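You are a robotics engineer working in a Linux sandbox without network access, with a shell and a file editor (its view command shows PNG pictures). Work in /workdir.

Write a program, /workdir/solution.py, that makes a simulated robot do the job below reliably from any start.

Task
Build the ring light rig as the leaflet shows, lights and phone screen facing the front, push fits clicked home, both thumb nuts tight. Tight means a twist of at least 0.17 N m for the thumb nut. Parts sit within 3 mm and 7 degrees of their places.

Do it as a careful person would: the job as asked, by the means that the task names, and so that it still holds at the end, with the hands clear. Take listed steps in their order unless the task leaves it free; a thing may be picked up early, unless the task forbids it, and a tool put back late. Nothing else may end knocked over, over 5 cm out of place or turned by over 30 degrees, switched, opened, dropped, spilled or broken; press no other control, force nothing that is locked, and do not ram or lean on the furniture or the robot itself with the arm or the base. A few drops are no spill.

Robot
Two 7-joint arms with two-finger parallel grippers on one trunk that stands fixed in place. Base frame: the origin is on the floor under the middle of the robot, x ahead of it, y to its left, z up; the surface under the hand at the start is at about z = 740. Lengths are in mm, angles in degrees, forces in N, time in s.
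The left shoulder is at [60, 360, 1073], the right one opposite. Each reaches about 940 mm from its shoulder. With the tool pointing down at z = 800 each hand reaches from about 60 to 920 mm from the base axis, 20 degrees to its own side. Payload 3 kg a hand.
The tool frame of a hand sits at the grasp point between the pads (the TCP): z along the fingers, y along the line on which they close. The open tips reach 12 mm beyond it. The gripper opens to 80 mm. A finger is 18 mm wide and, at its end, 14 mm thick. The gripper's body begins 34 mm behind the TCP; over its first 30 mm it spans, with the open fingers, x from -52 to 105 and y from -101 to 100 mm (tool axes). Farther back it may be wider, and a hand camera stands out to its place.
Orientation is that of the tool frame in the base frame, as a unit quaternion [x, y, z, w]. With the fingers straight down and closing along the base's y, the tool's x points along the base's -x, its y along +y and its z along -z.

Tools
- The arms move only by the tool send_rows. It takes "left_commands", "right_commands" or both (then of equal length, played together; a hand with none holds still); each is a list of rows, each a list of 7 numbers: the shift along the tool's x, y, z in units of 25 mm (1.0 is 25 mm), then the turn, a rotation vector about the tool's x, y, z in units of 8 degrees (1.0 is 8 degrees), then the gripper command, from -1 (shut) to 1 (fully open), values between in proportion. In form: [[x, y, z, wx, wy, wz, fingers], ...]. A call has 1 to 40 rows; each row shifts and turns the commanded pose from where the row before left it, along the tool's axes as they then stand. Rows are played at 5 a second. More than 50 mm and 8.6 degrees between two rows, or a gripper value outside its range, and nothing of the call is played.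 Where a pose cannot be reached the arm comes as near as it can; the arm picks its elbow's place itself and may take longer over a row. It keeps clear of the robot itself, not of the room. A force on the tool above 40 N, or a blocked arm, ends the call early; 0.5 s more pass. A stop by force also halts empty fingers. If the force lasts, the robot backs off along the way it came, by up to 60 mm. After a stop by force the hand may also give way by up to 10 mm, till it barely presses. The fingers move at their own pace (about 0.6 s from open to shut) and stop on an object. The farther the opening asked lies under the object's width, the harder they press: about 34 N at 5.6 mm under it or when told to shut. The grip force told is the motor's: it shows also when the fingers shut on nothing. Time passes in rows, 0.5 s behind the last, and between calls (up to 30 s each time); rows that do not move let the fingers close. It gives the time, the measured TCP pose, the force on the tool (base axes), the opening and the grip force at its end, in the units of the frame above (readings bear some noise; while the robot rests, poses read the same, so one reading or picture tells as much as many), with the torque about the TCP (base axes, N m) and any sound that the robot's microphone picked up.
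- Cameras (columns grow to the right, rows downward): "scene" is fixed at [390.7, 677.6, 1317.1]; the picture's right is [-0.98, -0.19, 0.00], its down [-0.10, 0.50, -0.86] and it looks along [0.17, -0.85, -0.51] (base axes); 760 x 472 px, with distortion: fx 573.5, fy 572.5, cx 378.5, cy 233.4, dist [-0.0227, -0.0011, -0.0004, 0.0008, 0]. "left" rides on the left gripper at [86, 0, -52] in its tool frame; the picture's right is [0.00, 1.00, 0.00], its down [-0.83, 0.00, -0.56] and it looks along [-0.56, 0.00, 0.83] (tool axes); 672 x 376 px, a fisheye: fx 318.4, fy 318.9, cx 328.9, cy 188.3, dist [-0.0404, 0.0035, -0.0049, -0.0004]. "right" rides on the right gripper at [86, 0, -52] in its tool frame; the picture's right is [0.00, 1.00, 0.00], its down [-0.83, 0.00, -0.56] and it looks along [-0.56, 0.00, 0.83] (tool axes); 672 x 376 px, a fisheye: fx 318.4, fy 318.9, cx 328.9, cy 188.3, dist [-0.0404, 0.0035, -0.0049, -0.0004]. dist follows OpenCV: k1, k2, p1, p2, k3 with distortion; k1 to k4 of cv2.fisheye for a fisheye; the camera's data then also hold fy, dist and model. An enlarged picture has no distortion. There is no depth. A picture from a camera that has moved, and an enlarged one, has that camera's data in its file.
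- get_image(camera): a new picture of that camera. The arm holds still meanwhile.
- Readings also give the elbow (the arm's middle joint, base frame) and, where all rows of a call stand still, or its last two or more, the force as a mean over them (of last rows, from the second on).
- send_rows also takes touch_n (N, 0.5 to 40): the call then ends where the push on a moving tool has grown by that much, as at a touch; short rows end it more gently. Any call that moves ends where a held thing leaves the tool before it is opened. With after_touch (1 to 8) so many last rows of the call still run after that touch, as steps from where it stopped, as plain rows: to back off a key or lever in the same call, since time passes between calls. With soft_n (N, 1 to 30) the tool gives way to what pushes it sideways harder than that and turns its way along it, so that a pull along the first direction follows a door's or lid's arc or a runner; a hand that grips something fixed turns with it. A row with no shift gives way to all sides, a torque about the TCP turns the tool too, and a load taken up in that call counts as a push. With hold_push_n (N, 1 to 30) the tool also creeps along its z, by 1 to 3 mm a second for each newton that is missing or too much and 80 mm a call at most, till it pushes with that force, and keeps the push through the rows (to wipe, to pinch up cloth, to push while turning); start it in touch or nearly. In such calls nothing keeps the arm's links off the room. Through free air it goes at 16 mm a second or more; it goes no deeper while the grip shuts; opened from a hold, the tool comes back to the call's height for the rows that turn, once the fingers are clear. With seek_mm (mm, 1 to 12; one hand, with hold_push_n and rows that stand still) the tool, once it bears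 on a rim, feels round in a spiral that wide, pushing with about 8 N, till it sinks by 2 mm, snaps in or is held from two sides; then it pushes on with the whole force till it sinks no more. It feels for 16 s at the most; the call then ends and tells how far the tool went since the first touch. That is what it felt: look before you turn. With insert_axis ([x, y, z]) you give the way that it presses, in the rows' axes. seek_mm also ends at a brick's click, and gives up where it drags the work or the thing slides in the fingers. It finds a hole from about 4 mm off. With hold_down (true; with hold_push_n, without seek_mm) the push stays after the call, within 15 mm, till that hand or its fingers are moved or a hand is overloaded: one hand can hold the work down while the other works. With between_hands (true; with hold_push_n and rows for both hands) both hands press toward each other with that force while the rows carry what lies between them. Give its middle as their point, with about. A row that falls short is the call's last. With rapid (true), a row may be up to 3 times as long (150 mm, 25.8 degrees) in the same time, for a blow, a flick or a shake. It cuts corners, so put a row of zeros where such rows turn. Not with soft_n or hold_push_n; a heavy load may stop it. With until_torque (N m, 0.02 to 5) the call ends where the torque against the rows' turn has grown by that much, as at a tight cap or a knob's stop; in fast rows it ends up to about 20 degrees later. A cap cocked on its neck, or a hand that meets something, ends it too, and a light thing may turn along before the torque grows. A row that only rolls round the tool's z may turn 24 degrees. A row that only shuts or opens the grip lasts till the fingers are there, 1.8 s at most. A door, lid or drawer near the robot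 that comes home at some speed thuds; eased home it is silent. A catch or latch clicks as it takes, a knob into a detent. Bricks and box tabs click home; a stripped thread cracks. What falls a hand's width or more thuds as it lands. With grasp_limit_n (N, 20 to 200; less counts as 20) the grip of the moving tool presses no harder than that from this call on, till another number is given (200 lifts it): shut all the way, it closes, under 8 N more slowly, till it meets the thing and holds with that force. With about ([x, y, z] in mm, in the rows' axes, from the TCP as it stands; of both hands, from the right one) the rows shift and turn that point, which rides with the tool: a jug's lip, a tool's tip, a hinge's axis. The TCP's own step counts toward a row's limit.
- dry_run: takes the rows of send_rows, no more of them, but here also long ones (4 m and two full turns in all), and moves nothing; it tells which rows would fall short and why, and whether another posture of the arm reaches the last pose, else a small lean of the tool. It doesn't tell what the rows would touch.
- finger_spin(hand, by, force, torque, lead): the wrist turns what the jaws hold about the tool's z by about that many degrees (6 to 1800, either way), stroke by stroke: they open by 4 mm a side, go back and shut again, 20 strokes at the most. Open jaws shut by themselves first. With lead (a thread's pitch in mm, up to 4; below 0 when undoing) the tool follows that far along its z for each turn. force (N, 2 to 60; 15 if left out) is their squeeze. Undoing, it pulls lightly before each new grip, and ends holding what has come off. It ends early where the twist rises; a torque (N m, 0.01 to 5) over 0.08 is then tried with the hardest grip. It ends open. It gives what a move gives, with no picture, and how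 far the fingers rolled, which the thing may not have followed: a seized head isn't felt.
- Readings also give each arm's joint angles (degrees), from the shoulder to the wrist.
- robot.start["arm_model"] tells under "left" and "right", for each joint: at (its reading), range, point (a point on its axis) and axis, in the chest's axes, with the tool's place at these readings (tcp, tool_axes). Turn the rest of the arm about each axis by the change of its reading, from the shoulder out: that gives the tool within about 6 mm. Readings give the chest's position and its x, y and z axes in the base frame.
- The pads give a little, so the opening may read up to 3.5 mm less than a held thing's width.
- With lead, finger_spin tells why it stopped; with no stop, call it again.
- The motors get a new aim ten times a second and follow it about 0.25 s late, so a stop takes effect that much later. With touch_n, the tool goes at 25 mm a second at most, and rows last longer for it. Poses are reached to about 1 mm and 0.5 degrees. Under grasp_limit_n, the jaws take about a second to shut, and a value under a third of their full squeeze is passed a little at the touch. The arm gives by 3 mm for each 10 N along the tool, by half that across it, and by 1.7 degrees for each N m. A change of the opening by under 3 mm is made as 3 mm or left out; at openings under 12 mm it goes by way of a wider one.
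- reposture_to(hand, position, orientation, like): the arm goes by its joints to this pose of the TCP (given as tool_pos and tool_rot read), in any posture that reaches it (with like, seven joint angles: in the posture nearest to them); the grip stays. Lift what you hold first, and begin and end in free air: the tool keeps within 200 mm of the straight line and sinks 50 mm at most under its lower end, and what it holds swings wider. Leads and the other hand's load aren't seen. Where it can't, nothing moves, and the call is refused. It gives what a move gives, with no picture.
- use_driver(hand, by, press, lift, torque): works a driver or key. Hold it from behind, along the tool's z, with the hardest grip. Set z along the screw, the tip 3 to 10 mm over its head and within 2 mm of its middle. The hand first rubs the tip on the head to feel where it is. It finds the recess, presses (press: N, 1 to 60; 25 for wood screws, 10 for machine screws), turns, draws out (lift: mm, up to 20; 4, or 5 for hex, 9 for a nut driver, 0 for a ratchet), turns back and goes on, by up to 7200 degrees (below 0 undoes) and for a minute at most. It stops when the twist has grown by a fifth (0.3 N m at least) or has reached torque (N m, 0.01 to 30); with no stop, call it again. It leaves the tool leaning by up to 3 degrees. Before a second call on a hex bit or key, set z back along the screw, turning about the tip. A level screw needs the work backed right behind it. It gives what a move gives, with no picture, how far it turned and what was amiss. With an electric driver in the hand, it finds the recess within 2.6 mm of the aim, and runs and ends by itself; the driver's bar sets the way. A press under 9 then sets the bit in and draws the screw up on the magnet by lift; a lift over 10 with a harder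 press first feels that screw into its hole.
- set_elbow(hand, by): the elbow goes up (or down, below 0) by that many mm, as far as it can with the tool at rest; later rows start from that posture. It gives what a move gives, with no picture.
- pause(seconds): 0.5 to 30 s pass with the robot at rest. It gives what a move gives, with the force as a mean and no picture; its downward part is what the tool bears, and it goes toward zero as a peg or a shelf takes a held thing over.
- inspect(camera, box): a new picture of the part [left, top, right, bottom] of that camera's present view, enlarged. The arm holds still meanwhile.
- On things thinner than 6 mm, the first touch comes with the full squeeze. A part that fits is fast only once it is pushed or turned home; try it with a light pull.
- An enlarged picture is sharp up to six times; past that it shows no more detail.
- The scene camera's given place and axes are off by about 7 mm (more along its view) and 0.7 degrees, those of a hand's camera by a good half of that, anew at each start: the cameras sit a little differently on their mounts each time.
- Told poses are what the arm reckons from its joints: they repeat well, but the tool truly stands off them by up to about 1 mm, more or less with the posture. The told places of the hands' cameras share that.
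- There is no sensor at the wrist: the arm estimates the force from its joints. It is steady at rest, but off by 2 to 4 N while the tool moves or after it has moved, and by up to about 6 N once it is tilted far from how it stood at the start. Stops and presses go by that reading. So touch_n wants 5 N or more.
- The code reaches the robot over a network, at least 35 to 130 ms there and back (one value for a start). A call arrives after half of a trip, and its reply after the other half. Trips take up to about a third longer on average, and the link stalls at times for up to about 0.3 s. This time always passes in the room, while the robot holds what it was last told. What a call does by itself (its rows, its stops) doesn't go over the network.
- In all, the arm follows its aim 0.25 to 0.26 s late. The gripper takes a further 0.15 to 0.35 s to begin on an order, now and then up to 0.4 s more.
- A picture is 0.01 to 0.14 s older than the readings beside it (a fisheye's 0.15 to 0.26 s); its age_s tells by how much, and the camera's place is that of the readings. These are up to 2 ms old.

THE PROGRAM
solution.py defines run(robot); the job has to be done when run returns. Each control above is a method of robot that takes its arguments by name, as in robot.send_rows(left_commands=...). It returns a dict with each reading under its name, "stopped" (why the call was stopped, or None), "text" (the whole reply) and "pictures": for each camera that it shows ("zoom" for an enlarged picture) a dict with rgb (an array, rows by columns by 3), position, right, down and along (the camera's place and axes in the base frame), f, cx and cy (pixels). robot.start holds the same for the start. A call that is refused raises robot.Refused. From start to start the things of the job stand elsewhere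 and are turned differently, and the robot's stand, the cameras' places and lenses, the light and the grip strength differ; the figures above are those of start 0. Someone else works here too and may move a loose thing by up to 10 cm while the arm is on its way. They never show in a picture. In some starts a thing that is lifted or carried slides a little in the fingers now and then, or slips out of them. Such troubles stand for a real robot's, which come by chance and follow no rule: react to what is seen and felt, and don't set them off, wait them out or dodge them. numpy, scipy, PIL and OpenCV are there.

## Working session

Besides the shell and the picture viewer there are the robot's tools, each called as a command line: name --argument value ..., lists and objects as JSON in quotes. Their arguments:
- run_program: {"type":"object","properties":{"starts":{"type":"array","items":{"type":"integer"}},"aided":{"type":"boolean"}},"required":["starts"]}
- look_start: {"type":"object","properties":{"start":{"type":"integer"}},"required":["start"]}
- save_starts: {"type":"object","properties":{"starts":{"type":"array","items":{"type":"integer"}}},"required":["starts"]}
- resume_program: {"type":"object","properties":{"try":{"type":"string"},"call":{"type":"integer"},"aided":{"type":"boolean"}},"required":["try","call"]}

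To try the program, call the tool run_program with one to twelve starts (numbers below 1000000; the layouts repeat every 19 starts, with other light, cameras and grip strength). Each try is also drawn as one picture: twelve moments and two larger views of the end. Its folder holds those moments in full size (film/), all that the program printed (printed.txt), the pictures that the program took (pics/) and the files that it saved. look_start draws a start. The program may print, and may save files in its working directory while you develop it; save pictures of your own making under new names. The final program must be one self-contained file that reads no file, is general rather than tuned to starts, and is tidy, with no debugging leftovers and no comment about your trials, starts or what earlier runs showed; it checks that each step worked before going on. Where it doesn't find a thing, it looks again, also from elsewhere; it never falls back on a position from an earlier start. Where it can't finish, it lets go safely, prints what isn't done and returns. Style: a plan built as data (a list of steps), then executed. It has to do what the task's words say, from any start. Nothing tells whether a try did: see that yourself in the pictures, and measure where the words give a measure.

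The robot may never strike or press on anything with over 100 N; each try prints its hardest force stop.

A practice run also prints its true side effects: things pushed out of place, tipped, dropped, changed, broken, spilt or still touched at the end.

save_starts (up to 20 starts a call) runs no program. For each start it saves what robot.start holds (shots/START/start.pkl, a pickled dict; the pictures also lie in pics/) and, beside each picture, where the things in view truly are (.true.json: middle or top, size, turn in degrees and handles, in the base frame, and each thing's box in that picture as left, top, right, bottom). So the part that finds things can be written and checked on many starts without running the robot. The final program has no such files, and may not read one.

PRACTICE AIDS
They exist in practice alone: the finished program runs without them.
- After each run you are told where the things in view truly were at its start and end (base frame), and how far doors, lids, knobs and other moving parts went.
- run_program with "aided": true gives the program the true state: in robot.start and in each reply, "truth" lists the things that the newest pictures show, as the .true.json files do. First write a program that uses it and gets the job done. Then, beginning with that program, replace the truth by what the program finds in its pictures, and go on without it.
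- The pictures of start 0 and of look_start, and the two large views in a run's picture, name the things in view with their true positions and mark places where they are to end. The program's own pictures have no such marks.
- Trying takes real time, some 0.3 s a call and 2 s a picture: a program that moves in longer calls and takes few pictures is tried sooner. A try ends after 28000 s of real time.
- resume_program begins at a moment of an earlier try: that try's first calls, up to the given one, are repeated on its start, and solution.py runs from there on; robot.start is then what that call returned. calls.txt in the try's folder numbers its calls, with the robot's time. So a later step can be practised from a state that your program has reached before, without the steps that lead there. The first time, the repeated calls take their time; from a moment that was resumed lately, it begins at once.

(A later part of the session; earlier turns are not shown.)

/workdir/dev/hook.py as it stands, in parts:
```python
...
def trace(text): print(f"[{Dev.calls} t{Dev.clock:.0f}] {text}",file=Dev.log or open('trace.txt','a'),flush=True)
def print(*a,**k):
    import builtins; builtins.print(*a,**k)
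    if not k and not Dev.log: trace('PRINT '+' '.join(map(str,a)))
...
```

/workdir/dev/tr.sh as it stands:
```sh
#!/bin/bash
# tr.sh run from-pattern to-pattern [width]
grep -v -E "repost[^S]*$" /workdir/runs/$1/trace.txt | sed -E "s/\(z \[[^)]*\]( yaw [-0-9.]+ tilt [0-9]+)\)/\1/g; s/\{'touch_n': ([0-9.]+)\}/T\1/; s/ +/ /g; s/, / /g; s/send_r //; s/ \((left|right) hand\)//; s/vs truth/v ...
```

View /tmp/v.png

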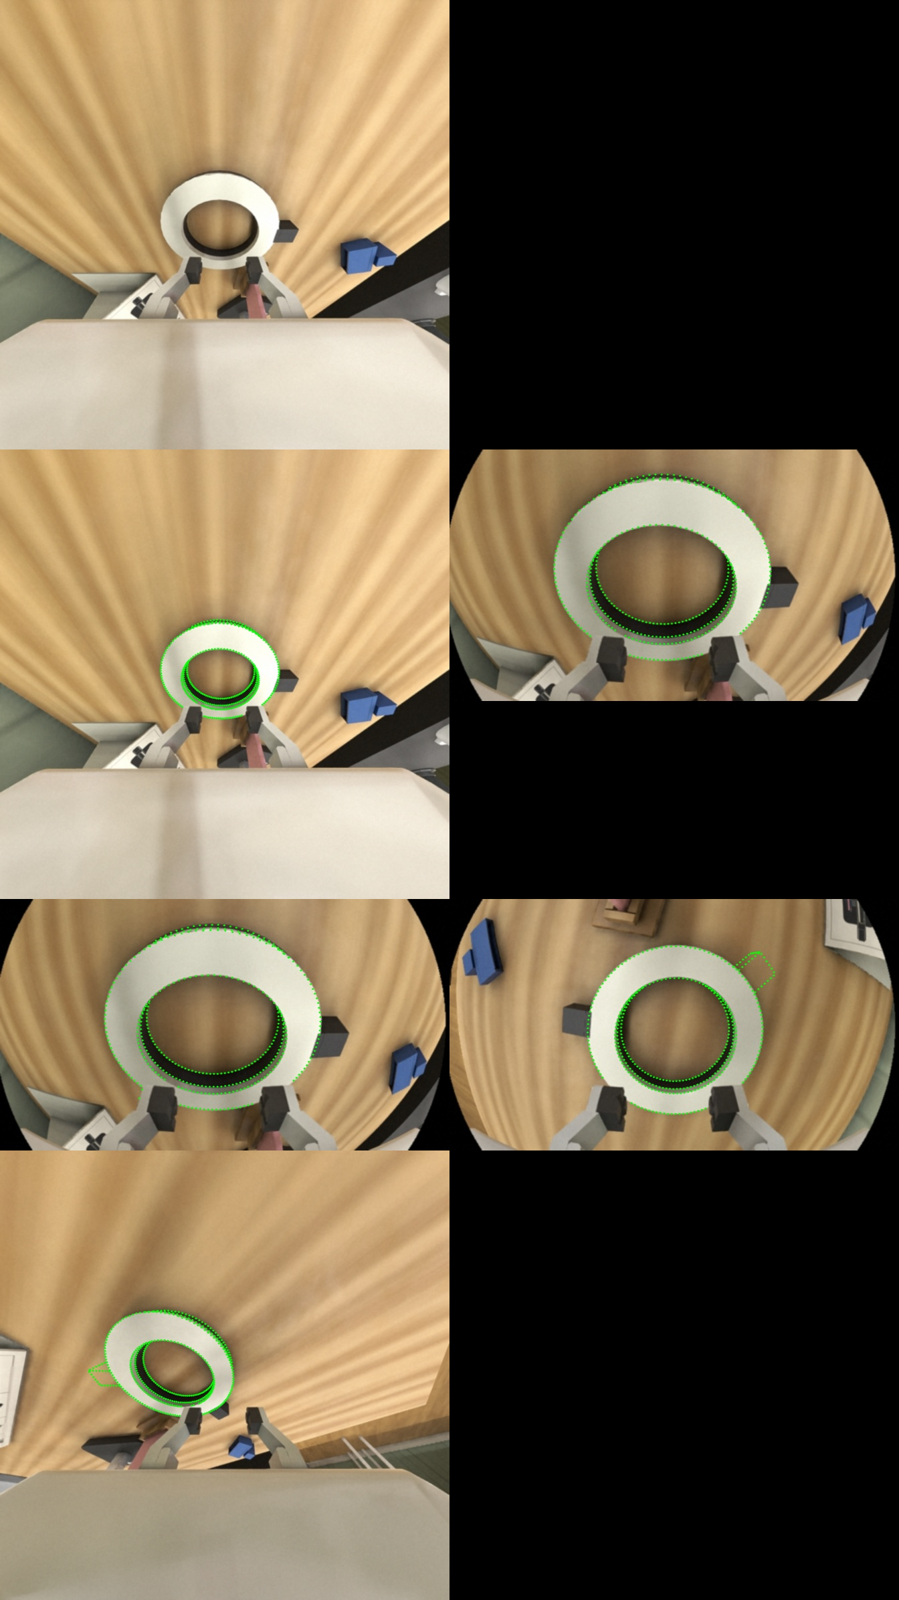

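```bash
cd /workdir && cat > /tmp/lw.py <<'E'
import glob,re,collections
D=collections.defaultdict(list)
for tr in sorted(glob.glob('/workdir/runs/0[23][0-9]_*/trace.txt')):
    if int(tr.split('/')[-2][:3])<27: continue
    part=None; seq=[]
    for l in open(tr):
        m=re.search(r'===== step \d+ (.*?) +\(',l)
        if m: part=m.group(1)
        m=re.search(r'(on the rim|lowered|pushed) \[(.*)\]',l)
        if m:
            v=[float(x) for x in m.group(2).split()]
            seq.append(('R' if m.group(1)[0]=='o' else '')+f'{v[2]:.1f}')
            if m.group(1)=='pushed': D[part].append((tr.split('/')[-2].replace('_start','.'),seq)); seq=[]
for p,L in D.items():
    print('##',p,len(L))
    if p in('cross bar','ring light','column','microphone'): print('; '.join(f"{r}:{','.join(s)}" for r,s in L))
    else: print('; '.join(f"{','.join(s)}" for r,s in L))
E
python3 /tmp/lw.py | cut -c1-1800
```

```text
## column 40
027.10:1.9,1.9,0.8,0.8; 027.4:1.3,-0.0,-0.0; 027.6:1.5,0.2,0.2; 027.8:1.9,0.6,0.6; 029.17:1.5,1.4,0.1,0.1; 029.18:1.0,-0.2,-0.2; 029.19:1.9,1.9,0.4,0.4; 029.20:1.6,0.4,0.4; 029.21:1.6,1.5,0.1,0.1; 029.22:1.7,0.3,0.3; 029.24:1.8,1.7,0.7,0.7; 029.26:1.0,0.2,0.2; 029.28:1.4,1.3,-0.3,-0.3; 029.30:1.7,1.6,0.4,0.4; 029.31:1.7,1.5,0.2,0.2; 029.6:1.4,0.2,0.2; 030.17:1.5,1.5,0.1,0.1; 030.18:1.6,0.3,0.3; 030.21:1.6,1.5,0.3,0.3; 030.23:1.6,1.6,0.3,0.3; 030.27:1.7,1.7,0.3,0.3; 030.30:1.5,1.5,0.6,0.6; 031.29:1.6,1.5,-0.5,-0.5; 031.32:1.4,1.3,0.2,0.2; 031.33:1.5,1.6,0.3,0.3; 031.34:1.4,1.4,0.2,0.2; 031.35:1.6,1.5,0.1,0.1; 031.47:1.6,0.4,0.4; 032.38:1.1,-0.2,-0.2; 032.39:1.6,0.3,0.3; 032.40:1.5,1.4,0.1,0.1; 032.41:1.9,0.5,0.5; 032.42:1.4,0.3,0.3; 032.43:1.8,0.5,0.5; 032.44:1.9,1.9,0.3,0.3; 032.45:1.9,0.7,0.7; 032.46:1.6,1.6,0.2,0.2; 032.49:1.6,0.3,0.3; 032.50:R19.4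,0.5,-1.3,-1.3; 032.55:1.5,1.5,-0.0,-0.0
## cross bar 49
027.10:0.5,0.5; 027.4:-0.0,-0.0; 027.6:-0.1,-0.1; 027.8:0.1,0.1; 029.17:R31.3,0.0,0.0; 029.18:-0.4,-0.4; 029.19:R31.7,0.5,0.5; 029.20:0.0,0.0; 029.21:24.1,23.5; 029.21:R30.5,30.3,30.1; 029.21:R35.0,28.0,5.1; 029.22:-4.6,-4.6; 029.24:0.2,0.2; 029.26:-0.4,-0.4; 029.28:0.1,0.1; 029.30:R31.2,0.2,0.2; 029.31:0.2,0.2; 029.6:-0.1,-0.1; 030.17:R30.3,0.1,0.1; 030.18:R29.9,0.2,0.2; 030.21:3.8,0.2; 030.23:0.3,0.3; 030.27:R31.1,0.7,0.7; 030.30:R29.7,-0.1,-0.1; 031.29:0.4,0.4; 031.32:0.1,0.1; 031.33:0.0,0.0; 031.34:R30.4,1.0,1.0; 031.35:-0.1,-0.1; 031.47:-0.4,-0.4; 032.38:0.5,0.5; 032.39:0.2,0.2; 032.40:R29.1,23.3,23.3; 032.40:R30.1,24.3,24.3; 032.40:R29.2,23.4,23.3; 032.40:R29.6,23.8,23.6; 032.40:24.6,23.3; 032.40:23.1,23.0; 032.40:R30.4,24.8,24.7; 032.40:R30.9,24.9,24.6; 032.41:-3.2,-3.2; 032.42:0.1,0.1; 032.43:R30.5,0.1,0.1; 032.44:0.1,0.1; 032.45:-0.1,-0.1; 032.46:-0.1,-0.1; 032.49:0.1,0.1; 032.50:0.0,0.0; 032.55:-0.1,-0.1
## microphone holder 42
-2.8,-2.8; -5.3,-5.3; -2.3,-2.3; -5.5,-5.5; -2.1,-2.1; -6.1,-6.1; -5.5,-5.5; -6.2,-6.2; -0.3,-0.3; -1.5,-1.5; -2.6,-2.6; -5.7,-5.7; -3.0,-3.0; -6.2,-6.2; -1.9,-1.9; -2.5,-2.5; -2.3,-2.3; -2.0,-2.0; -1.3,-1.3; -0.7,-0.7; -2.9,-2.9; -2.1,-2.1; -1.7,-1.7; -1.7,-1.7; -6.2,-6.2; -6.5,-6.5; -6.2,-6.2; -1.4,-1.4; -2.6,-2.6; -3.1,-3.1; -4.4,-4.4; -0.3,-0.3; -2.9,-2.9; -5.4,-5.4; -3.4,-3.4; -2.7,-2.7; -6.4,-6.4; -5.3,-5.3; -2.2,-2.2; -5.8,-5.8; -2.1,-2.1; -2.5,-2.5
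## fill light 40
10.4,-5.6; -5.7,-5.7; -10.4,-10.4; -5.4,-5.4; 10.6,9.4; 10.6,9.2; -5.2,-5.2; 10.0,-6.6; -5.5,-5.5; 10.9,8.8; 10.9,11.0; 10.4,10.1; -4.2,-4.2; -5.5,-5.5; -5.3,-5.3; -2.8,-2.8; -3.1,-3.1; -6.4,-6.4; 12.0,10.4; -5.5,-5.5; -4.3,-4.3; -3.8,-3.8; 9.8,9.5; 11.2,9.3; -6.1,-6.1; -5.4,-5.4; 11.1,8.4; 10.7,10.7; 10.9,-6.1; 10.1,9.9; 11.0,9.2; -3.4,-3.4; 12.2,10.8; -4.9,-4.9; 10.5,8.7; -5.5,-5.5; -4.9,-4.9; -6.2,-6.2; -5.5,-5.5; -5.0,-5.0
## first thumb nut 38
1.3,1.3; 5.4,5.4; -0.1,-0.1; -1.4,-1.4; 1.8,1.8; 2.7,2.7; 2.6,2.6; 2.1,2.1; -0.2,-0.2; 3.4,3.4; 1.9,1.9; 3.5,3.5; 0.9,0.9; 1.7,1.7; 5.0,5.0; -0.4,-0.4; 4.5,4.5; 2.8,2.8; 4.5,4.5; 1.5,1.5; 4.1,4.1; 6.0,6.0; R10.2,6.1,6.1; 6.0,6.0; 6.6,6.6; 6.4,6.4; 6.4,6.4; 6.6,6.6; 6.2,6.2; 6.5,6.5; 6.5,6.5; 5.7,5.7; 6.1,6.1; 6.5,6.5; 7.1,7.1; 6.3,6.3; 6.1,6.1; 6.1,6.1
## second thumb nut 38
7.1,7.1; 5.6,5.6; 4.5,4.5; 3.9,3.9; 4.2,4.2; 4.9,4.9; 5.2,5.2; 2.0,2.0; 5.0,5.0; R10.2,2.5,2.5; 5.3,5.3; 3.5,3.5; 5.4,5.4; 3.8,3.8; 3.5,3.5; 3.5,3.5; 3.4,3.4; R8.8,2.9,2.9; 4.0,4.0; R8.3,2.5,2.5; 4.2,4.2; -0.4,-0.4; -0.3,-0.3; 0.8,0.8; 1.6,1.6; 1.3,1.3; 1.7,1.7; 1.2,1.2; 3.6,3.6; 1.7,1.7; 1.7,1.7; 3.7,3.7; 0.8,0.8; 7.5,7.5; -0.1,-0.1; -0.2,-0.2; 1.4,1.4; 1.4,1.4
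## microphone 35
027.10:-6.0,-10.2,-11.5,-11.5; 027.4:-4.0,-10.9,-12.4,-12.4; 027.8:-6.3,-11.0,-21.1,-21.1; 029.19:-6.3,-12.0,-13.9,-13.9; 029.20:-4.2,-9.0,-10.6,-23.9; 029.21:-5.0,-13.1,-21.8,-21.8; 029.22:-5.1,-10.7,-10.8,-10.8; 029.24:-5.3,-8.2,-8.6,-24.6; 029.26:-7.1,-10.8,-12.8,-12.8; 029.28:-4.3,-9.8,-11.7,-27.9; 029.30:-4.3,-4.7,-6.4,-17.7; 029.31:-5.8,-10.3,-13.6,-28.6; 029.6:-5.5,-9.7,-11.9,-11.9; 030.18:-3.4,-6.2,-7.2,-9.7; 030.21:12.1,-7.7,-12.4,-12.4; 030.23:-5.7,-9.1,-11.7,-11.7; 030.27:-6.1,-10.7,-27.1,-27.1; 030.30:-6.7,-11.4,-12.2,-12.2; 031.29:15.9,-7.1,-9.0,-9.0; 031.32:-6.7,-10.8,-12.8,-12.8; 031.33:-4.1,-10.6,-12.2,-12.2; 031.34:-4.6,-10.2,-12.6,-27.5; 031.35:-7.4,-11.4,-11.7,-11.7; 031.47:-5.8,-9.4,-14.0,-14.0; 032.38:9.7,-10.6,-13.4,-13.4; 032.39:14.3,-5.7,-11.4,-27.3; 032.41:-4.1,-9.6,-21.8,-21.8; 032.42:-6.5,-9.4,-12.1,-12.1; 032.43:-5.6,-11.2,-24.4,-24.4; 032.44:-5.2,-7.4,-9.7,-9.7; 032.45:13.3,-7.9,-12.5,-12.5; 032.46:-4.6,-6.6,-7.1,-7.1; 032.49:-4.1,-6.8,-8.5,-25.8; 032.50:-4.7,-11.7,-13.0,-13.0; 032.55:-4.9,-10.8,-11.7,-11.7
## ring light 34
027.10:22.7,22.4,22.8,22.8,22.7,22.6,22.8,22.8,22.8,18.3,16.9,1.6,0.3,0.3; 027.4:22.2,22.0,22.2,22.1,22.3,22.2,22.3,22.3,22.3,22.0,17.0,1.6,0.2,0.2; 028.8:2.0,1.9,0.8,0.8; 029.19:0.3,0.3; 029.20:R19.8,2.0,0.2,0.2; 029.21:R22.2,1.7,0.2,0.2; 029.22:R20.5,2.0,1.0,1.0; 029.24:R19.7,1.5,0.6,0.6; 029.26:1.6,0.3,0.3; 029.28:1.5,0.3,0.3; 029.31:1.8,0.6,0.6; 029.6:1.8,0.5,0.5; 030.18:1.6,0.7,0.7; 030.21:2.1,1.0,1.0; 030.23:1.5,-0.3,-0.8,-0.8; 030.27:1.6,0.6,0.6; 030.30:0.8,-0.4,-0.4; 031.29:R19.4,1.3,0.1,0.1; 031.32:1.7,1.7,0.2,0.2; 031.33:2.4,2.2,0.9,0.9; 031.34:1.6,0.8,0.8; 031.35:1.4,0.2,0.2; 031.47:1.3,0.4,0.4; 032.38:2.2,1.1,1.1; 032.39:2.2,0.8,0.8; 032.41:2.0,0.7,0.7; 032.42:1.3,-0.0,-0.0; 032.43:1.5,1.4,0.4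,0.4; 032.44:-5.1,-5.1,-5.2,-5.5; 032.45:2.0,2.0,0.7,0.7; 032.46:1.9,0.8,0.8; 032.49:1.9,1.9,0.4,0.4; 032.50:1.8,0.6,0.6; 032.55:1.0,1.0,-0.1,-0.1
## phone cradle 33
3.6; 4.4; 3.6; 4.7; 4.7; 4.7; 4.5; 4.0; 4.2; 4.4; 3.3; 4.2; 4.8; 5.2; 4.5; 4.1; 3.5; 4.1; 4.8; 3.5; 5.0; 4.6; 4.7; 4.6; 4.4; 3.4; 5.1; 3.8; 4.9; 5.1; 4.8; 4.1; 4.1
## phone 35
1.2; 1.0; 0.5; 28.2; 0.4; 1.4; 1.6; 0.8; 1.7; 0.5; 0.4; 0.8; 1.7; 1.1; 0.5; 1.7; 1.2; 0.4; 0.4; 1.4; 1.7; 2.0; 0.5; 0.4; 0.6; 37.8; 0.3; 1.5; -0.0; 0.8; 0.7; 0.6; 1.1; 0.4; 0.7
## foam windshield 36
23.4; 23.8; 24.9; 24.0; 24.0; 24.2; 23.3; 23.1; 23.6; 23.6; 24.5; 23.7; 4.8; 4.6; 4.5; 4.2; 4.7; 4.1; 4.4; 3.8; 4.8; 3.9; 3.4; 2.9; 4.3; 3.5; 3.5; 3.9; 3.5; 3.8; 4.6; 3.1; 4.2; 3.5; 3.3; 3.7
```

```bash
cd /workdir && dev/tr.sh 032_start40 "step 4" "PRINT" 220 | tail -32
```

```text
[82] ===== step 4 cross bar (cpu 164)
[82] route right 1.1 grasp [-30. 0. 16.] [ 0.3 0. -1. ] w36
[87] r 1 -> [677.0 41.3 823.0] F[0.6 -1.6 -0.1] M[0.21 0.3 -0.01] w51.8/0
[89] #9 locate: cross bar [688.1 93.3 755.5] vs [ 1.1 -0.7 -0.5] yaw 106.0 tilt 0
[90] r 4 T8.0 -> [672.8 57.7 755.6] F[-0.5 -1.6 0.5] M[0.23 0.1 0.21] w51.8/0
[91] r 1 -> [672.7 57.6 755.6] F[0.3 -1.9 0.6] M[0.32 0.19 0.15] w35.5/34
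[92] r 4 -> [673.1 58.1 795.8] F[0.2 -1.0 -3.4] M[0.18 0.23 -0.2] w35.5/34
[102] #10 fit [0.64 0.62] [0.64 0.58]: cross bar [ 726.3 -249.4 929.2] vs [0.3 0.6 0.2] yaw -105.0 tilt 0; column [ 749.7 -257.4 822. ] vs [-0.3 -0.4 0. ] yaw -105.0 tilt 0
[102] facing [0.77 0.5 ]
[102] cross bar off [-1.5 -1.3 63.5 0. 0.3 0.8]
[103] r 3 T8.0 -> [758.0 -230.0 907.0] F[0.2 -0.7 0.4] M[-0.29 0.07 0.05] w35.5/34
[105] r 1 T8.0 -> [758.9 -230.1 906.1] F[0.0 0.7 1.1] M[-0.46 0.17 -0.03] w35.5/35
[110] #11 fit [0.61 0.62] [0.61 0.58]: cross bar [ 727.6 -250.7 906.3] vs [0.6 0.3 0.3] yaw -106.0 tilt 1; column [ 749.9 -257.4 821.7] vs [-0.1 -0.4 -0.3] yaw -105.0 tilt 0
[110] facing [0.69 0.38]
[110] cross bar off [ 0.1 0.3 41.1 0.2 -1.2 0.5]
[111] r 1 T8.0 -> [758.2 -231.0 902.2] F[1.0 0.2 1.8] M[-0.43 0.26 0.07] w35.8/34
[113] r 1 T8.0 -> [759.0 -230.4 902.5] F[0.0 -0.3 0.0] M[-0.35 0.08 0.04] w35.5/34
[115] r 35 T8.0 -> [758.1 -229.5 894.9] F[-0.6 0.9 -1.2] M[-0.1 0.23 0.02] w35.8/34 STOP row 8: touch
[115] on the rim [-0.7 -0.8 29.1 -0.2 -0.2 -0.1]
[116] r 1 {'hold_push_n': 8.0 'seek_mm': 3 'insert_axis': [-0.24503017366819088 -0.002297025157733655 0.9695127320812039]} -> [757.2 -229.1 888.6] F[1.1 0.0 -1.0] M[0.08 0.16 0.33] w35.8/34 STOP row 1: it sank and bears 
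[116] lowered [-0.5 -1.1 23.3 0. -1.3 1.2]
[117] r 23 T14 -> [757.4 -229.1 888.5] F[-1.7 -0.7 0.0] M[0.04 0.1 0.36] w35.8/34 STOP row 8: touch
[117] pushed [-0.6 -0.8 23.3 0.1 -1.3 1.2]
[118] r 1 -> [757.3 -229.1 888.5] F[0.0 -0.8 -0.5] M[0.03 0.15 0.1] w47.7/0
[119] r 5 -> [761.9 -214.0 946.0] F[0.0 -0.3 -2.6] M[0.03 -0.11 -0.14] w47.7/0
[124] #12 fit [0.23 0.56] [0.23 0.61]: cross bar [ 727.2 -249.8 890.1] vs [ 0.2 0.2 -1.9] yaw -105.0 tilt 7; column [ 749.4 -257.4 822.5] vs [-0.6 -0.4 0.5] yaw -105.0 tilt 0
[124] #13 fit [0.58 0.57] [0.58 0.6 ]: cross bar [ 727. -249.6 891.7] vs [ 0. 0.4 -0.3] yaw -105.0 tilt 7; column [ 750.1 -257.8 821.8] vs [ 0.1 -0.8 -0.2] yaw -105.0 tilt 0
[124] cross bar sits [ 0. -1. 26.4 0.4 -7.3 1.8]
```

```bash
cd /workdir && cat src/60_planning.py
```

```text
# ---------------------------------------------------------------------------------------------
# Planning ways through the air
# ---------------------------------------------------------------------------------------------

MARGIN = 22.0


def freedom(arm, q):
    """For each posture how far the arm and its load are from everything else, up to a little over MARGIN."""
    cell, tools = arm.cell, arm.model.forward(q)
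    hand, least = hand_balls(tools, arm.width), np.inf
    if arm.load:
        points = apply(tools @ inverse(arm.grasp), arm.load.kind.outer_points)
        hand = joined(hand, (points, np.zeros(points.shape[1])))
        least = points[..., 0].mean(1) - cell.table[0, 0]
    balls = joined(arm.model.balls(q), hand)
    gaps = [cell.room(*balls, [arm.load], MARGIN + 5), above_table(*balls), before_robot(*hand),
            ball_gap(*balls, arm.other.balls()) - 10]
    return np.minimum(least, np.min(gaps, 0))


def leg_is_clear(arm, a, b, free_a, free_b):
    """Whether the arm may turn its joints evenly from a to b; near a tight end less room will do."""
    rough = arm.balls(np.linspace(a, b, 9))[0]
    length = np.linalg.norm(np.diff(rough, axis=0), axis=2).max(1).sum()
    share = np.linspace(0, 1, 3 + int(length / 18))[1:-1]
    needed = np.minimum(MARGIN - 4, np.minimum(free_a + 0.1 * share * length, free_b + 0.1 * (1 - share) * length) - 4)
    q = a + np.outer(share, b - a)
    return all(np.all(freedom(arm, q[k::4]) >= needed[k::4]) for k in range(min(4, len(q))))


def way_points(arm, start, goal, count):
    """Postures above and behind two others, and so many more at random between them."""
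    rng = arm.cell.rng
    near = np.array(list(itertools.product((0, 1), (0, 25, 50, 80, 120, 160, 220, 300), (0, 0.25, -1))))
    share, lift, inward = np.vstack([near, rng.uniform((0, 20, 0), (1, 320, 0.4), (count, 3))]).T
    seeds = start + np.outer(share, goal - start)
    tools = arm.model.forward(seeds)
    tools[inward < 0] = tools[inward < 0] @ shift(z=-70)
    tools[:, :2, 3] += np.maximum(inward, 0)[:, None] * ((400, arm.model.shoulder[1]) - tools[:, :2, 3])
    tools[-count:, :2, 3] += rng.normal(0, count, (count, 2)) * rng.random((count, 1))
    tools[:, 2, 3] = np.minimum(tools[:, 2, 3] + lift, 1280)
    return arm.model.solve(tools, seeds, 14, relax=0.0)[0]


def find_way(arm, goal, effort):
    """The postures by which the arm gets to the goal soonest, keeping a load low; or None."""
    q = np.vstack([arm.joints, goal, way_points(arm, arm.joints, goal, 60 * effort)])
    free = freedom(arm, q)
    if free[1] < 2:
        return None
    keep = (free >= MARGIN) | (np.arange(len(q)) < 2)
    q, free = q[keep], free[keep]
    height = arm.model.forward(q)[:, 2, 3] - TABLE
    cost = (1 + cdist(q, q) / 60) * (1 + np.maximum.outer(height, height) / (150 if arm.load else 1500))
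    clear = set()
    for _ in range(150 * effort ** 2):
        total, before = dijkstra(cost, indices=0, return_predecessors=True)
        if np.isinf(total[1]):
            return None
        way = [1]
        while way[0]:
            way.insert(0, before[way[0]])
        for a, b in zip(way, way[1:]):
            if (a, b) not in clear and not leg_is_clear(arm, q[a], q[b], free[a], free[b]):
                cost[a, b] = cost[b, a] = np.inf
                break
            clear.add((a, b))
        else:
            return q[way]
    return None


def stages(arm, a, b):
    """The postures up to b that keep each of the robot's own moves close to a straight line."""
    path = arm.model.forward(np.linspace(a, b, 9))[:, :3, 3]
    bulge = np.linalg.norm(path - np.linspace(path[0], path[-1], 9), axis=1).max()
    if bulge < 100 and path[:, 2].min() > path[[0, -1], 2].min() - 25 and np.abs(b - a).max() < 150:
        return [b]
    return stages(arm, a, (a + b) / 2) + stages(arm, (a + b) / 2, b)


def reach_for(arm, goal, q, tries=2):
    """Takes the tool to the goal, in a posture like q, if a way there is clear of everything; tells whether."""
    q = arm.model.solve(goal[None], q, 12, relax=0.0)[0][0]
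    if max(apart(arm.tool, goal)) < 1.5 and np.abs(q - arm.joints).max() < 25:
        return True
    for effort in range(1, tries + 1):
        way = find_way(arm, q, effort)
        if way is not None:
            for via in [stage for a, b in zip(way, way[1:]) for stage in stages(arm, a, b)][:-1]:
                arm.reposture(arm.model.forward(via)[0], via)
            arm.reposture(goal, q)
            return True
    return False


def make_way_to(arm, goal, q):
    """Like reach_for, but the other hand makes room if it has to; this one first, if it boxes that in."""
    if reach_for(arm, goal, q, tries=1):
        return True
    if not arm.other.load and not park(arm.other, tries=2) and park(arm):
        park(arm.other)
    return reach_for(arm, goal, q, tries=4)


def travel(arm, goal, q):
    if not make_way_to(arm, goal, q):
        raise Trouble(f"the {arm.side} arm finds no clear way")


def park(arm, tries=4):
    """Takes a hand up and out to its own side; tells whether it got there."""
    goal = pose((380, 1.3 * arm.model.shoulder[1], 1120), axes(-Z, Y))
    return reach_for(arm, goal, arm.model.postures([goal])[0][0], tries)


# ---------------------------------------------------------------------------------------------
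# Choosing grasps
# ---------------------------------------------------------------------------------------------

Holds = namedtuple("Holds", "number grasp width place q cost")
Sweep = namedtuple("Sweep", "spare rise back rolls", defaults=[(0,)])
Task = namedtuple("Task", "thing goal sweep")
Route = namedtuple("Route", "cost arm hold")
Vantages = namedtuple("Vantages", "tool camera q cost")
Exchange = namedtuple("Exchange", "cost at grasp width giver_q taker_q")
PICKING, LAYING = Sweep(spare=16, rise=40, back=70), Sweep(spare=12, rise=35, back=60)
PRESSING = Sweep(spare=0, rise=40, back=0)
HANDOVER, AWKWARD, LAYING_ANEW = 6.0, 7.5, 30.0


def sweep_poses(tools, sweep):
    """Where a sweep takes the tool: rolled, drawn back, and risen."""
    return ([tools @ turn(Z, roll) for roll in sweep.rolls] + [tools @ shift(z=-sweep.back * k / 3) for k in (1, 2, 3)]
            + [shift(z=sweep.rise * k / 2) @ tools for k in (1, 2)])


def holds(arm, thing, places, grasps, sweep, lenient=False):
    """The ways in which the arm can hold a thing at one of these places. The fingers must be able to open by
    sweep.spare there, and the hand to rise, to draw back and to roll as far as the sweep says."""
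    cell, (place, number) = arm.cell, np.indices((len(places), len(grasps.poses))).reshape(2, -1)
    gap, most_strain = (0.0, 14) if lenient else (2.0, 8)
    tools = places[place] @ grasps.poses[number]
    tilt, slant = np.degrees(np.arccos(np.clip(-tools[:, 2, 2], -1, 1))), np.abs(tools[:, 2, 1])
    cost = grasps.costs[number] + (tilt / 55) ** 2 + 8 * slant * (1 - slant)
    found = Holds(number, grasps.poses[number], grasps.widths[number], places[place], tools, cost)
    reach = np.linalg.norm(tools[:, :3, 3] - 207 * tools[:, :3, 2] - arm.model.shoulder, axis=1)
    found = pick_out(found, (tilt < 110) & (reach < 800))
    least = np.full(len(found.cost), 12.0)
    for k in range(len(sweep.rolls) + 5):
        swept = sweep_poses(found.place @ found.grasp, sweep)[k]
        centres, radii = hand_balls(swept, np.minimum(found.width + sweep.spare, 80))
        radii = radii + 4 * (radii > 11)
        keep = (above_table(centres, radii) > 0.85 * gap) & (before_robot(centres, radii) > 0)
        least[keep] = np.minimum(least[keep], cell.room(centres[keep], radii, [thing], 12))
        found, least = pick_out(found, keep & (least > gap)), least[keep & (least > gap)]
    q, strain = arm.model.postures(found.place @ found.grasp)
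    found = pick_out(found._replace(q=q, cost=found.cost + strain + 2 * (1 - least / 12) ** 2), strain < most_strain)
    for k in {0, len(sweep.rolls) - 1, -3, -1}:
        q, reached = arm.model.solve(sweep_poses(found.place @ found.grasp, sweep)[k], found.q, 10, relax=0.0)
        balls = arm.model.balls(q)
        free = np.minimum(cell.room(*balls, [thing]), above_table(*balls))
        found = pick_out(found, reached & (free > 8 + 2 * gap) & (arm.model.strain(q) < most_strain + 1))
    return pick_out(found, np.argsort(found.cost))


def best_per_grasp(found):
    """The cheapest hold of each grasp, in the order of their costs."""
    return pick_out(found, np.sort(np.unique(found.number, return_index=True)[1]))


def picks(arm, thing):
    """The holds by which the arm can lift a thing from where it lies; those that have failed cost more."""
    grasps, twins = thing.kind.grasps, thing.pose @ thing.kind.symmetry
    flat = np.abs((twins[:, None] @ grasps.poses)[..., 2, 1]) < 0.2
    found = holds(arm, thing, twins[flat.any(1)], pick_out(grasps, flat.any(0)), PICKING)
    tools, cost = found.place @ found.grasp, found.cost.copy()
    cost[np.abs(tools[:, 2, 1]) > 0.2] = np.inf
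    cost += [3 * sum(alike(tool, [bad], 15) for bad in thing.bad_grasps) for tool in tools]
    found = found._replace(number=np.flatnonzero(flat.any(0))[found.number], cost=cost)
    return best_per_grasp(pick_out(found, np.argsort(cost)[:np.isfinite(cost).sum()]))


def puts(arm, task, grasps=None):
    """The holds by which the arm can put a task's thing at its goal: of these grasps, or of the one that it has."""
    places = task.goal @ task.thing.kind.symmetry
    return holds(arm, task.thing, places, grasps or present_grasp(arm), task.sweep, lenient=grasps is None)


def present_grasp(arm):
    return Grasps(arm.grasp[None], np.array([arm.held_width]), np.zeros(1))


def exchange(giver, thing, grasp, width, wanted):
    """How a giver with this grasp can hand a thing over so that the taker has one of the wanted holds; or None."""
    taker, cell, rng = giver.other, giver.cell, np.random.default_rng(0)
    seconds = (thing.kind.symmetry[:, None] @ wanted.grasp).reshape(-1, 4, 4)
    widths, cost = np.tile(wanted.width, len(thing.kind.symmetry)), np.tile(wanted.cost, len(thing.kind.symmetry))
    given = joined(*[(centres[0], radii) for back in (0, 20, 40, 60)
                     for centres, radii in [hand_balls(grasp @ shift(z=-back), min(width + 10, 80))]])
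    for back in (0, 20, 45):
        gap = ball_gap(*hand_balls(seconds @ shift(z=-back), np.minimum(widths + 14, 80)), given)
        seconds, widths, cost = seconds[gap > 3], widths[gap > 3], (cost + np.clip(1 - gap / 15, 0, 1))[gap > 3]
    if not len(cost):
        return None
    cost = cost + seconds[:, :3, 2] @ grasp[:3, 2]
    pair = rng.choice(np.argsort(cost)[:40], 6000)
    at = np.tile(np.eye(4), (len(pair), 1, 1))
    at[:, :3, :3] = Rotation.random(len(pair), rng).as_matrix()
    at[:, :3, 3] = rng.uniform((cell.table[0, 0] + 70, -220, 860), (cell.table[0, 0] + 260, 220, 1100), (len(pair), 3))
    at = at @ shift(*-grasp[:3, 3])
    tools, toward = {giver: at @ grasp, taker: at @ seconds[pair]}, -np.sign(giver.model.shoulder[1])
    keep = np.all([(T[:, 2, 2] < 0.1) & (T[:, 0, 2] > -0.5) for T in tools.values()], 0)
    keep = np.flatnonzero(keep & (toward * (tools[giver][:, 1, 2] - tools[taker][:, 1, 2]) > 0.5))[:400]
    at, pair, total, q = at[keep], pair[keep], cost[pair[keep]] + at[keep, 2, 3] / 150 - 6, {}
    points = apply(at, thing.kind.outer_points)
    free = np.minimum(cell.room(points, np.zeros(points.shape[1]), [thing], 40), above_table(points, 0))
    for arm in tools:
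        tools[arm] = tools[arm][keep]
        q[arm], strain = arm.model.postures(tools[arm])
        back, reached = arm.model.solve(tools[arm] @ shift(z=-70), q[arm], 10, relax=0.0)
        for balls in arm.balls(q[arm]), arm.balls(back):
            free = np.min([free, cell.room(*balls, [thing], 40), above_table(*balls)], 0)
        total = np.where(reached, total + strain, np.inf)
    for k in np.argsort(np.where(free > 30, total, np.inf))[:30]:
        arms = [arm.model.balls(q[arm][k]) for arm in (giver, taker)]
        wholes = [(centres[0], radii) for arm in (taker, giver) for centres, radii in [arm.balls(q[arm][k][None])]]
        between = min(ball_gap(*links, whole)[0] for links, whole in zip(arms, wholes))
        if free[k] > 30 and total[k] < 30 and between > 40:
            return Exchange(total[k], at[k], seconds[pair[k]], widths[pair[k]], q[giver][k], q[taker][k])
    return None


def route(cell, task):
    """The cheapest way to get a task's thing to its goal: directly, by a handover or by laying it down anew."""
    best, options = Route(np.inf, None, None), {arm: picks(arm, task.thing) for arm in cell.arms}
    for arm, found in options.items():
        if len(found.cost) and found.cost[0] + LAYING_ANEW < best.cost:
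            best = Route(found.cost[0] + LAYING_ANEW, arm, pick_out(found, 0))
    for arm, found in options.items():
        for first in range(0, len(found.cost), 24):
            some = pick_out(found, slice(first, first + 24))
            if some.cost[0] > best.cost - 0.3:
                break
            ends = puts(arm, task, Grasps(some.grasp, some.width, some.cost))
            if len(ends.cost) and ends.cost[0] < best.cost:
                best = Route(ends.cost[0], arm, pick_out(some, ends.number[0]))
    for arm, found in options.items():
        if best.cost > HANDOVER + 3 and len(found.cost) and task.thing.kind.light:
            wanted, tried = best_per_grasp(puts(arm.other, task, task.thing.kind.grasps)), []
            for hold in (pick_out(found, k) for k in range(len(found.cost) * bool(len(wanted.cost)))):
                promising = hold.cost + wanted.cost[0] + HANDOVER < best.cost
                if promising and len(tried) < 10 and not alike(hold.grasp, tried, 25):
                    tried.append(hold.grasp)
                    meeting = exchange(arm, task.thing, hold.grasp, hold.width, wanted)
                    if meeting and hold.cost + meeting.cost + HANDOVER < best.cost:
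                        best = Route(hold.cost + meeting.cost + HANDOVER, arm, hold)
    return best


def alike(T, others, within):
    """Whether one of the other poses is within so many mm and degrees of this one."""
    return any(max(apart(T, other)) < within for other in others)


def free_spots(cell, thing, turned, wish):
    """Poses on the table, turned in one of these ways, at which the thing is clear of all else; those near the
    wished position and with room about them come first."""
    spots = np.mgrid[tuple(slice(low, high, 15) for low, high in cell.table.T)].reshape(2, -1).T
    spots = np.array([shift(x, y, TABLE) for x, y in spots[np.argsort(np.linalg.norm(spots - wish, axis=1))[:2000]]])
    poses = (spots[:, None] @ turned).reshape(-1, 4, 4)
    points = thing.kind.outer_points[::2]
    poses = poses[inside(cell.table, apply(poses, points), 15).all(1)]
    room = np.concatenate([cell.room(apply(part, points), np.zeros(len(points)), [thing], 40)
                           for part in np.array_split(poses, 1 + len(poses) // 1000)])
    cost = np.linalg.norm(poses[:, :2, 3] - wish, axis=1) / 100 + 3 * (1 - room / 40) ** 2
    return poses[room > 12][np.argsort(cost[room > 12])]


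def vantages(eye, focus, elevations, distances, ahead=()):
    """The poses from which a free hand's camera faces the focus, its present one among them if it does. They keep
    clear of the other arm, also when that goes on to the tool poses ahead."""
    cell, worker = eye.cell, eye.other
    centres, radii = worker.balls(worker.model.solve(np.array([worker.tool, *ahead]), worker.joints, 10, relax=0.0)[0])
    busy = centres.reshape(-1, 3), np.tile(radii, len(centres))
    tools = [eye.tool] * bool(angle_between(apply(inverse(eye.tool @ CAMERA), focus), Z) < 18)
    for azimuth, elevation, far in itertools.product(range(0, 360, 20), elevations, distances):
        outward = (turn(Z, azimuth) @ turn(Y, -elevation))[:3, 0]
        camera = pose(focus + far * outward, axes(-outward, Z))
        tools += [camera @ turn(Z, roll) @ inverse(CAMERA) for roll in (0, 50, -50, 100, -100, 180)]
    tools = np.array(tools)
    hand = hand_balls(tools, eye.width)
    gaps = [cell.room(*hand, enough=40), above_table(*hand), before_robot(*hand), ball_gap(*hand, busy) - 20]
    tools = tools[np.min(gaps, 0) > 30]
    q, strain = eye.model.postures(tools)
    links = eye.model.balls(q)
    free = np.min([cell.room(*links, enough=40), above_table(*links), ball_gap(*links, busy) - 20], 0)
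    found = Vantages(tools, (tools @ CAMERA)[:, :3, 3], q, strain + np.linalg.norm(q - eye.joints, axis=1) / 150)
    return pick_out(found, (free > 30) & np.isfinite(strain))


def take_up(eye, found, cost):
    """Takes a camera to the cheapest of some vantages that it can get to."""
    cost = found.cost + cost
    for _ in range(min(6, len(cost))):
        best = np.argmin(cost)
        if reach_for(eye, found.tool[best], found.q[best]):
            return
        cost = cost + 5 * (np.linalg.norm(found.q - found.q[best], axis=1) < 70)
    raise Trouble(f"the {eye.side} camera finds no place to look from")


def blindness(eye, found, focus, subjects):
    """For each of some vantages a cost that grows the less it shows of these things near the focus."""
    cameras, which = np.unique(found.camera.round(), axis=0, return_inverse=True)
    busy, shapes, cost = eye.other.balls(), eye.cell.shapes(), 0
    for thing in subjects:
        points = apply(thing.pose, thing.kind.hull.skin + thing.kind.hull.skin_normal)
        points = points[np.argsort(np.linalg.norm(points - focus, axis=1))[:300]]
        points = points[::max(1, len(points) // 40)]
        seen = np.array([in_sight(points, camera, busy, shapes).mean() for camera in cameras])
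        cost -= 1.5 * np.log(0.01 + seen[which])
    return cost


def watch(eye, focus, subjects, ahead=()):
    """Takes a free hand's camera to where it sees these things near the focus, from another side than the other
    hand's camera does."""
    found = vantages(eye, focus, (12, 28, 48), (220, 320, 450), ahead)
    first = unit((eye.other.tool @ CAMERA)[:3, 3] - focus)
    cost = np.linalg.norm(found.camera - focus, axis=1) / 200 + 1 / (1.01 - (unit(found.camera - focus) @ first) ** 2)
    take_up(eye, found, cost + blindness(eye, found, focus, subjects))
```

```bash
cd /workdir && cat src/30_views.py | sed -n 1,177p; cat /tmp/t4.py; grep -n "def cell_of" -A28 dev/mock.py | head -60
```

```text
# ---------------------------------------------------------------------------------------------
# Pictures, and fitting shapes to their edges
# ---------------------------------------------------------------------------------------------

def in_sight(points, eye, balls, shapes):
    """Which points are hidden from the eye neither by the balls nor by the placed shapes."""
    way, far = unit(points - eye), np.linalg.norm(points - eye, axis=1)
    centres, radii = balls[0] - eye, balls[1] + 2
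    apart_from_eye = np.linalg.norm(centres, axis=1) > radii + 10
    centres, radii = centres[apart_from_eye], radii[apart_from_eye]
    along = way @ centres.T
    free = ~((np.sum(centres ** 2, 1) - along ** 2 < radii ** 2) & (along > 0) & (along < far[:, None])).any(1)
    for shape, T in shapes:
        near = free & (np.linalg.norm(np.cross(way, apply(T, shape.middle) - eye), axis=1) < shape.radius)
        if near.any():
            back = inverse(T)
            free[near] = ~shape.hides(apply(back, points[near] - 1.5 * way[near]), apply(back, eye))
    return free


class View:
    """One picture with its camera, and the balls that cover the robot as it stood."""

    def __init__(self, picture, side, correction, balls, wood=None):
        self.side, self.balls = side, balls
        self.camera = pose(picture["position"], axes(picture["along"], np.asarray(picture["down"], float))) @ correction
        self.focal = np.array([picture["f"], picture.get("fy", picture["f"])], float)
        self.centre = np.array([picture["cx"], picture["cy"]], float)
        self.fisheye = picture.get("model") == "fisheye"
        self.lens = np.asarray(picture.get("dist", ()), float)
        self.image = cv2.GaussianBlur(np.ascontiguousarray(picture["rgb"], np.float32), (0, 0), 0.8)
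        self.size = np.array(self.image.shape[1::-1])
        self.wood = table_colour(self) if wood is None else wood

    def moved(self, twist):
        other = copy.copy(self)
        other.camera = self.camera @ from_twist(twist)
        return other

    @property
    def eye(self):
        return self.camera[:3, 3]

    @cached_property
    def hues(self):
        return hue_map(self)

    def bend(self, angle):
        return angle * (1 + sum(k * angle ** (2 * i + 2) for i, k in enumerate(self.lens)))

    def pixels(self, local):
        """Where points given in the camera's frame fall."""
        if self.fisheye:
            off = np.maximum(np.linalg.norm(local[..., :2], axis=-1, keepdims=True), 1e-9)
            flat = local[..., :2] / off * self.bend(np.minimum(np.arctan2(off, local[..., 2:]), 1.45))
        else:
            flat = local[..., :2] / np.maximum(local[..., 2:], 1.0)
        return flat * self.focal + self.centre

    def project(self, points):
        return self.pixels(apply(inverse(self.camera), points))

    def rays(self, pixels):
        flat = (np.asarray(pixels, float) - self.centre) / self.focal
        off = np.maximum(np.linalg.norm(flat, axis=-1, keepdims=True), 1e-9)
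        grid = np.linspace(0, 1.3, 200)
        angle = np.interp(off, self.bend(grid), grid) if self.fisheye else np.arctan(off)
        return np.concatenate([flat / off * np.sin(angle), np.cos(angle)], axis=-1) @ self.camera[:3, :3].T

    def on_level(self, pixels, z):
        """Where the rays through these pixels meet a level plane."""
        rays = self.rays(pixels)
        return self.eye + rays * (z - self.eye[2]) / np.minimum(rays[..., 2:], -0.02)

    def lookup(self, layer, pixels):
        column, row = np.moveaxis(np.clip(pixels + 0.5, 0, self.size - 1).astype(int), -1, 0)
        return layer[row, column]

    def covers(self, pixels, margin=3):
        inside = np.all((pixels >= margin) & (pixels <= self.size - 1 - margin), axis=-1)
        if self.fisheye:
            inside &= np.linalg.norm((pixels - self.centre) / self.focal, axis=-1) < 1.0
        return inside

    def visible_edges(self, shape, T, others=()):
        """The indices of the shape's edge points that this picture should show."""
        eye = apply(inverse(T), self.eye)
        way = unit(eye - shape.edge)
        front_a, front_b = np.sum(way * shape.normal_a, 1), np.sum(way * shape.normal_b, 1)
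        shown = np.where(shape.sharp, np.maximum(front_a, front_b) > 0.12, False) | (front_a * front_b < 0)
        shown &= np.abs(np.sum(way * shape.tangent, 1)) < 0.97
        index = np.flatnonzero(shown)
        index = index[self.covers(self.project(apply(T, shape.edge[index])))]
        index = index[~shape.hides(shape.edge[index] + 0.15 * unit(shape.normal_a + shape.normal_b)[index], eye)]
        return index[in_sight(apply(T, shape.edge[index]), self.eye, self.balls, others)]


class Trace:
    """A shape's visible edge points in one view, with the picture's edges found across each of them."""

    def __init__(self, view, shape, T, index, reach):
        self.points, self.share = apply(T, shape.edge[index]), shape.share[index]
        tangent, pixels = shape.tangent[index] @ T[:3, :3].T, view.project(self.points)
        self.outward = unit(np.cross(self.points - view.eye, tangent))
        along = unit(view.project(self.points + 0.1 * tangent) - pixels)
        across = along @ np.array([[0, 1], [-1, 0]])
        mm = 0.1 / np.sum((view.project(self.points + 0.1 * self.outward) - pixels) * across, 1)
        self.pixel = np.abs(mm)
        half = int(np.clip(reach / np.median(self.pixel), 4, 90)) + 2
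        steps = np.arange(-half, half + 1)
        profile = 0
        for side in (-2, 0, 2) if np.median(self.pixel) < 0.5 else (-1, 0, 1):
            at = ((pixels + side * along)[:, None] + steps[:, None] * across[:, None]).astype(np.float32)
            profile += cv2.remap(view.image, at, None, cv2.INTER_LINEAR, borderMode=cv2.BORDER_REPLICATE) / 3
        slope = np.linalg.norm(profile[:, 2:] - profile[:, :-2], axis=2) / 2
        flanks = np.pad(slope, ((0, 0), (4, 4)), "edge")
        ridge = np.maximum(slope - 0.45 * (flanks[:, :-8] + flanks[:, 8:]), 0)[:, 1:-1]
        left, mid, right = slope[:, :-2], slope[:, 1:-1], slope[:, 2:]
        ridge[(mid < left) | (mid <= right)] = 0
        fraction = np.clip(0.5 * (left - right) / np.minimum(left - 2 * mid + right, -1e-6), -0.5, 0.5)
        best = np.argsort(-ridge, axis=1)[:, :4]
        height = np.take_along_axis(ridge, best, 1)
        self.offsets = (steps[2:-2][best] + np.take_along_axis(fraction, best, 1)) * mm[:, None]
        self.strength = height ** 2 / (height ** 2 + 2.0 ** 2) * (0.6 + 0.4 * height / (height + 10))

    def slopes(self, frame):
        """How far each point moves across its edge under a small twist in this frame."""
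        moment = np.radians(np.cross(self.points - frame[:3, 3], self.outward))
        return np.hstack([self.outward @ frame[:3, :3], moment @ frame[:3, :3]])

    def match(self, moved, width):
        """For each point, once moved so far, its gap to the picture's edges near it and how well these support it."""
        gaps = moved[:, None] - self.offsets
        weight = self.strength * np.exp(-0.5 * (gaps / np.maximum(width, 0.7 * self.pixel)[:, None]) ** 2)
        return (weight * gaps).sum(1) / np.maximum(weight.sum(1), 1e-9), weight.max(1)


Guess = namedtuple("Guess", "shape pose frame spread riders", defaults=[()])
Fit = namedtuple("Fit", "poses support mounts")


def fit(guesses, views, others=(), reach=8.0, shake=(0.7, 0.1), mount=(0.01, 0.01)):
    """Fits shapes to the views' edges. A guess, and the placed shapes that ride on it, may be off by its spread
    (a twist in its frame), each view by `shake` and each hand's camera by `mount` (mm, degrees). Gives the poses,
    the share of each guess's edges that the pictures bear out, and the twists that correct the two cameras."""
    cameras = [np.repeat(shake, 3)] * len(views) + [np.repeat(mount, 3)] * 2
    spread = np.concatenate([guess.spread for guess in guesses] + cameras)
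    values = np.zeros((len(spread) // 6, 6))
    moved = lambda i, T: guesses[i].frame @ from_twist(values[i]) @ inverse(guesses[i].frame) @ T
    members = [(i, shape, T) for i, guess in enumerate(guesses) for shape, T in [guess[:2], *guess.riders]]
    support = np.zeros((len(guesses), 2))
    for stage in np.geomspace(reach, 1.5, 3):
        shapes, traced, traces = [(shape, moved(i, T)) for i, shape, T in members], values.copy(), []
        for k, view in enumerate(views, len(guesses)):
            arm = len(values) - 2 + SIDES.index(view.side)
            view = view.moved(values[k] + values[arm])
            for n, (shape, T) in enumerate(shapes):
                i, index = members[n][0], view.visible_edges(shape, T, shapes[:n] + shapes[n + 1:] + list(others))
                if len(index):
                    trace = Trace(view, shape, T, index, 1.5 * stage)
                    slopes = np.hstack([trace.slopes(guesses[i].frame)] + 2 * [-trace.slopes(view.camera)])
                    traces.append((trace, slopes, (6 * np.array([[i], [k], [arm]]) + np.arange(6)).ravel()))
        for width in stage * np.geomspace(0.6, 0.2, 8):
            normal, pull = np.diag(spread ** -2.0), values.ravel() / spread ** 2
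            support[:] = 0
            for trace, slopes, columns in traces:
                gap, borne = trace.match(slopes @ (values - traced).ravel()[columns], width)
                weight = trace.share * borne / (borne + 0.15) / np.maximum(2 * width, 1.5 * trace.pixel) ** 2
                normal[np.ix_(columns, columns)] += slopes.T @ (slopes * weight[:, None])
                pull[columns] += slopes.T @ (weight * gap)
                length = trace.share / np.maximum(trace.pixel, 0.5)
                support[columns[0] // 6] += borne @ length, length.sum()
            values = values - np.linalg.solve(normal, pull).reshape(-1, 6)
    poses = [moved(i, guess.pose) for i, guess in enumerate(guesses)]
    return Fit(poses, support[:, 0] / (support[:, 1] + 5), values[-2:])


import sys; sys.path.insert(0,'/workdir/dev')
from real import *
# all searches of batch A
def err(t,truth):
    if t.pose is None: return 'NONE'
    n=G['TRUE_NAME'].get(t.name,t.name); m=apply(t.pose,t.kind.hull.middle)
    return [round(np.linalg.norm(m-u['centre'])) for u in truth if u['name']==n]
for run,k,l in looks('029*','search'):
    cell,_=cell_of(f'runs/{run}/look{k:03}.pkl'); d=load_look(run,k); t=cell.things[d['things'][0]]; t0=time.time()
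    before=load_look(run,k-1)['at'][t.name]; old=err(t,d['truth']); t.pose=before
    G['find'](cell,t,d['views'],G['near'](t,170)); print(run[9:],k,t.name,old,err(t,d['truth']),t.mounted,f'{time.time()-t0:.0f}s',flush=True)
59:def cell_of(a):
60-    s=pickle.load(open(f'/workdir/states/{a}.pkl' if a.isdigit() else '/workdir/'+a,'rb'))
61-    if 'state' in s: s=dict(s['state'],step=int(os.environ.get('STEP',0)))
62-    st={**s['start'],**s['reading']}; st['pictures']={h:dict(p,rgb=np.zeros((376,672,3),np.uint8)) for h,p in s['start']['pictures'].items()}
63-    r=Robot(st); r.cell=cell=Cell(r,{n:Thing(n,k) for n,k in KINDS.items()}); G['restore'](cell,s); cell.first=s['start']; return cell,s['step']
64-if __name__=='__main__':
65-    for a in [a for a in sys.argv[1:] if a[0]!='-']:
66-        cell,k=cell_of(a); t0=time.time(); r=cell.robot; print('==',a,end=' ')
67-        todo=carry_out(cell,PLAN[k:])
68-        if todo: print('FAILED',[s.part for s in todo])
69-        print('| calls',r.n,'repostures',r.reps,'clock %.0f cpu %.0f'%(r.rd['clock'],time.time()-t0),'base',to_twist(cell.things['base'].pose)[[0,1,5]].round())
```

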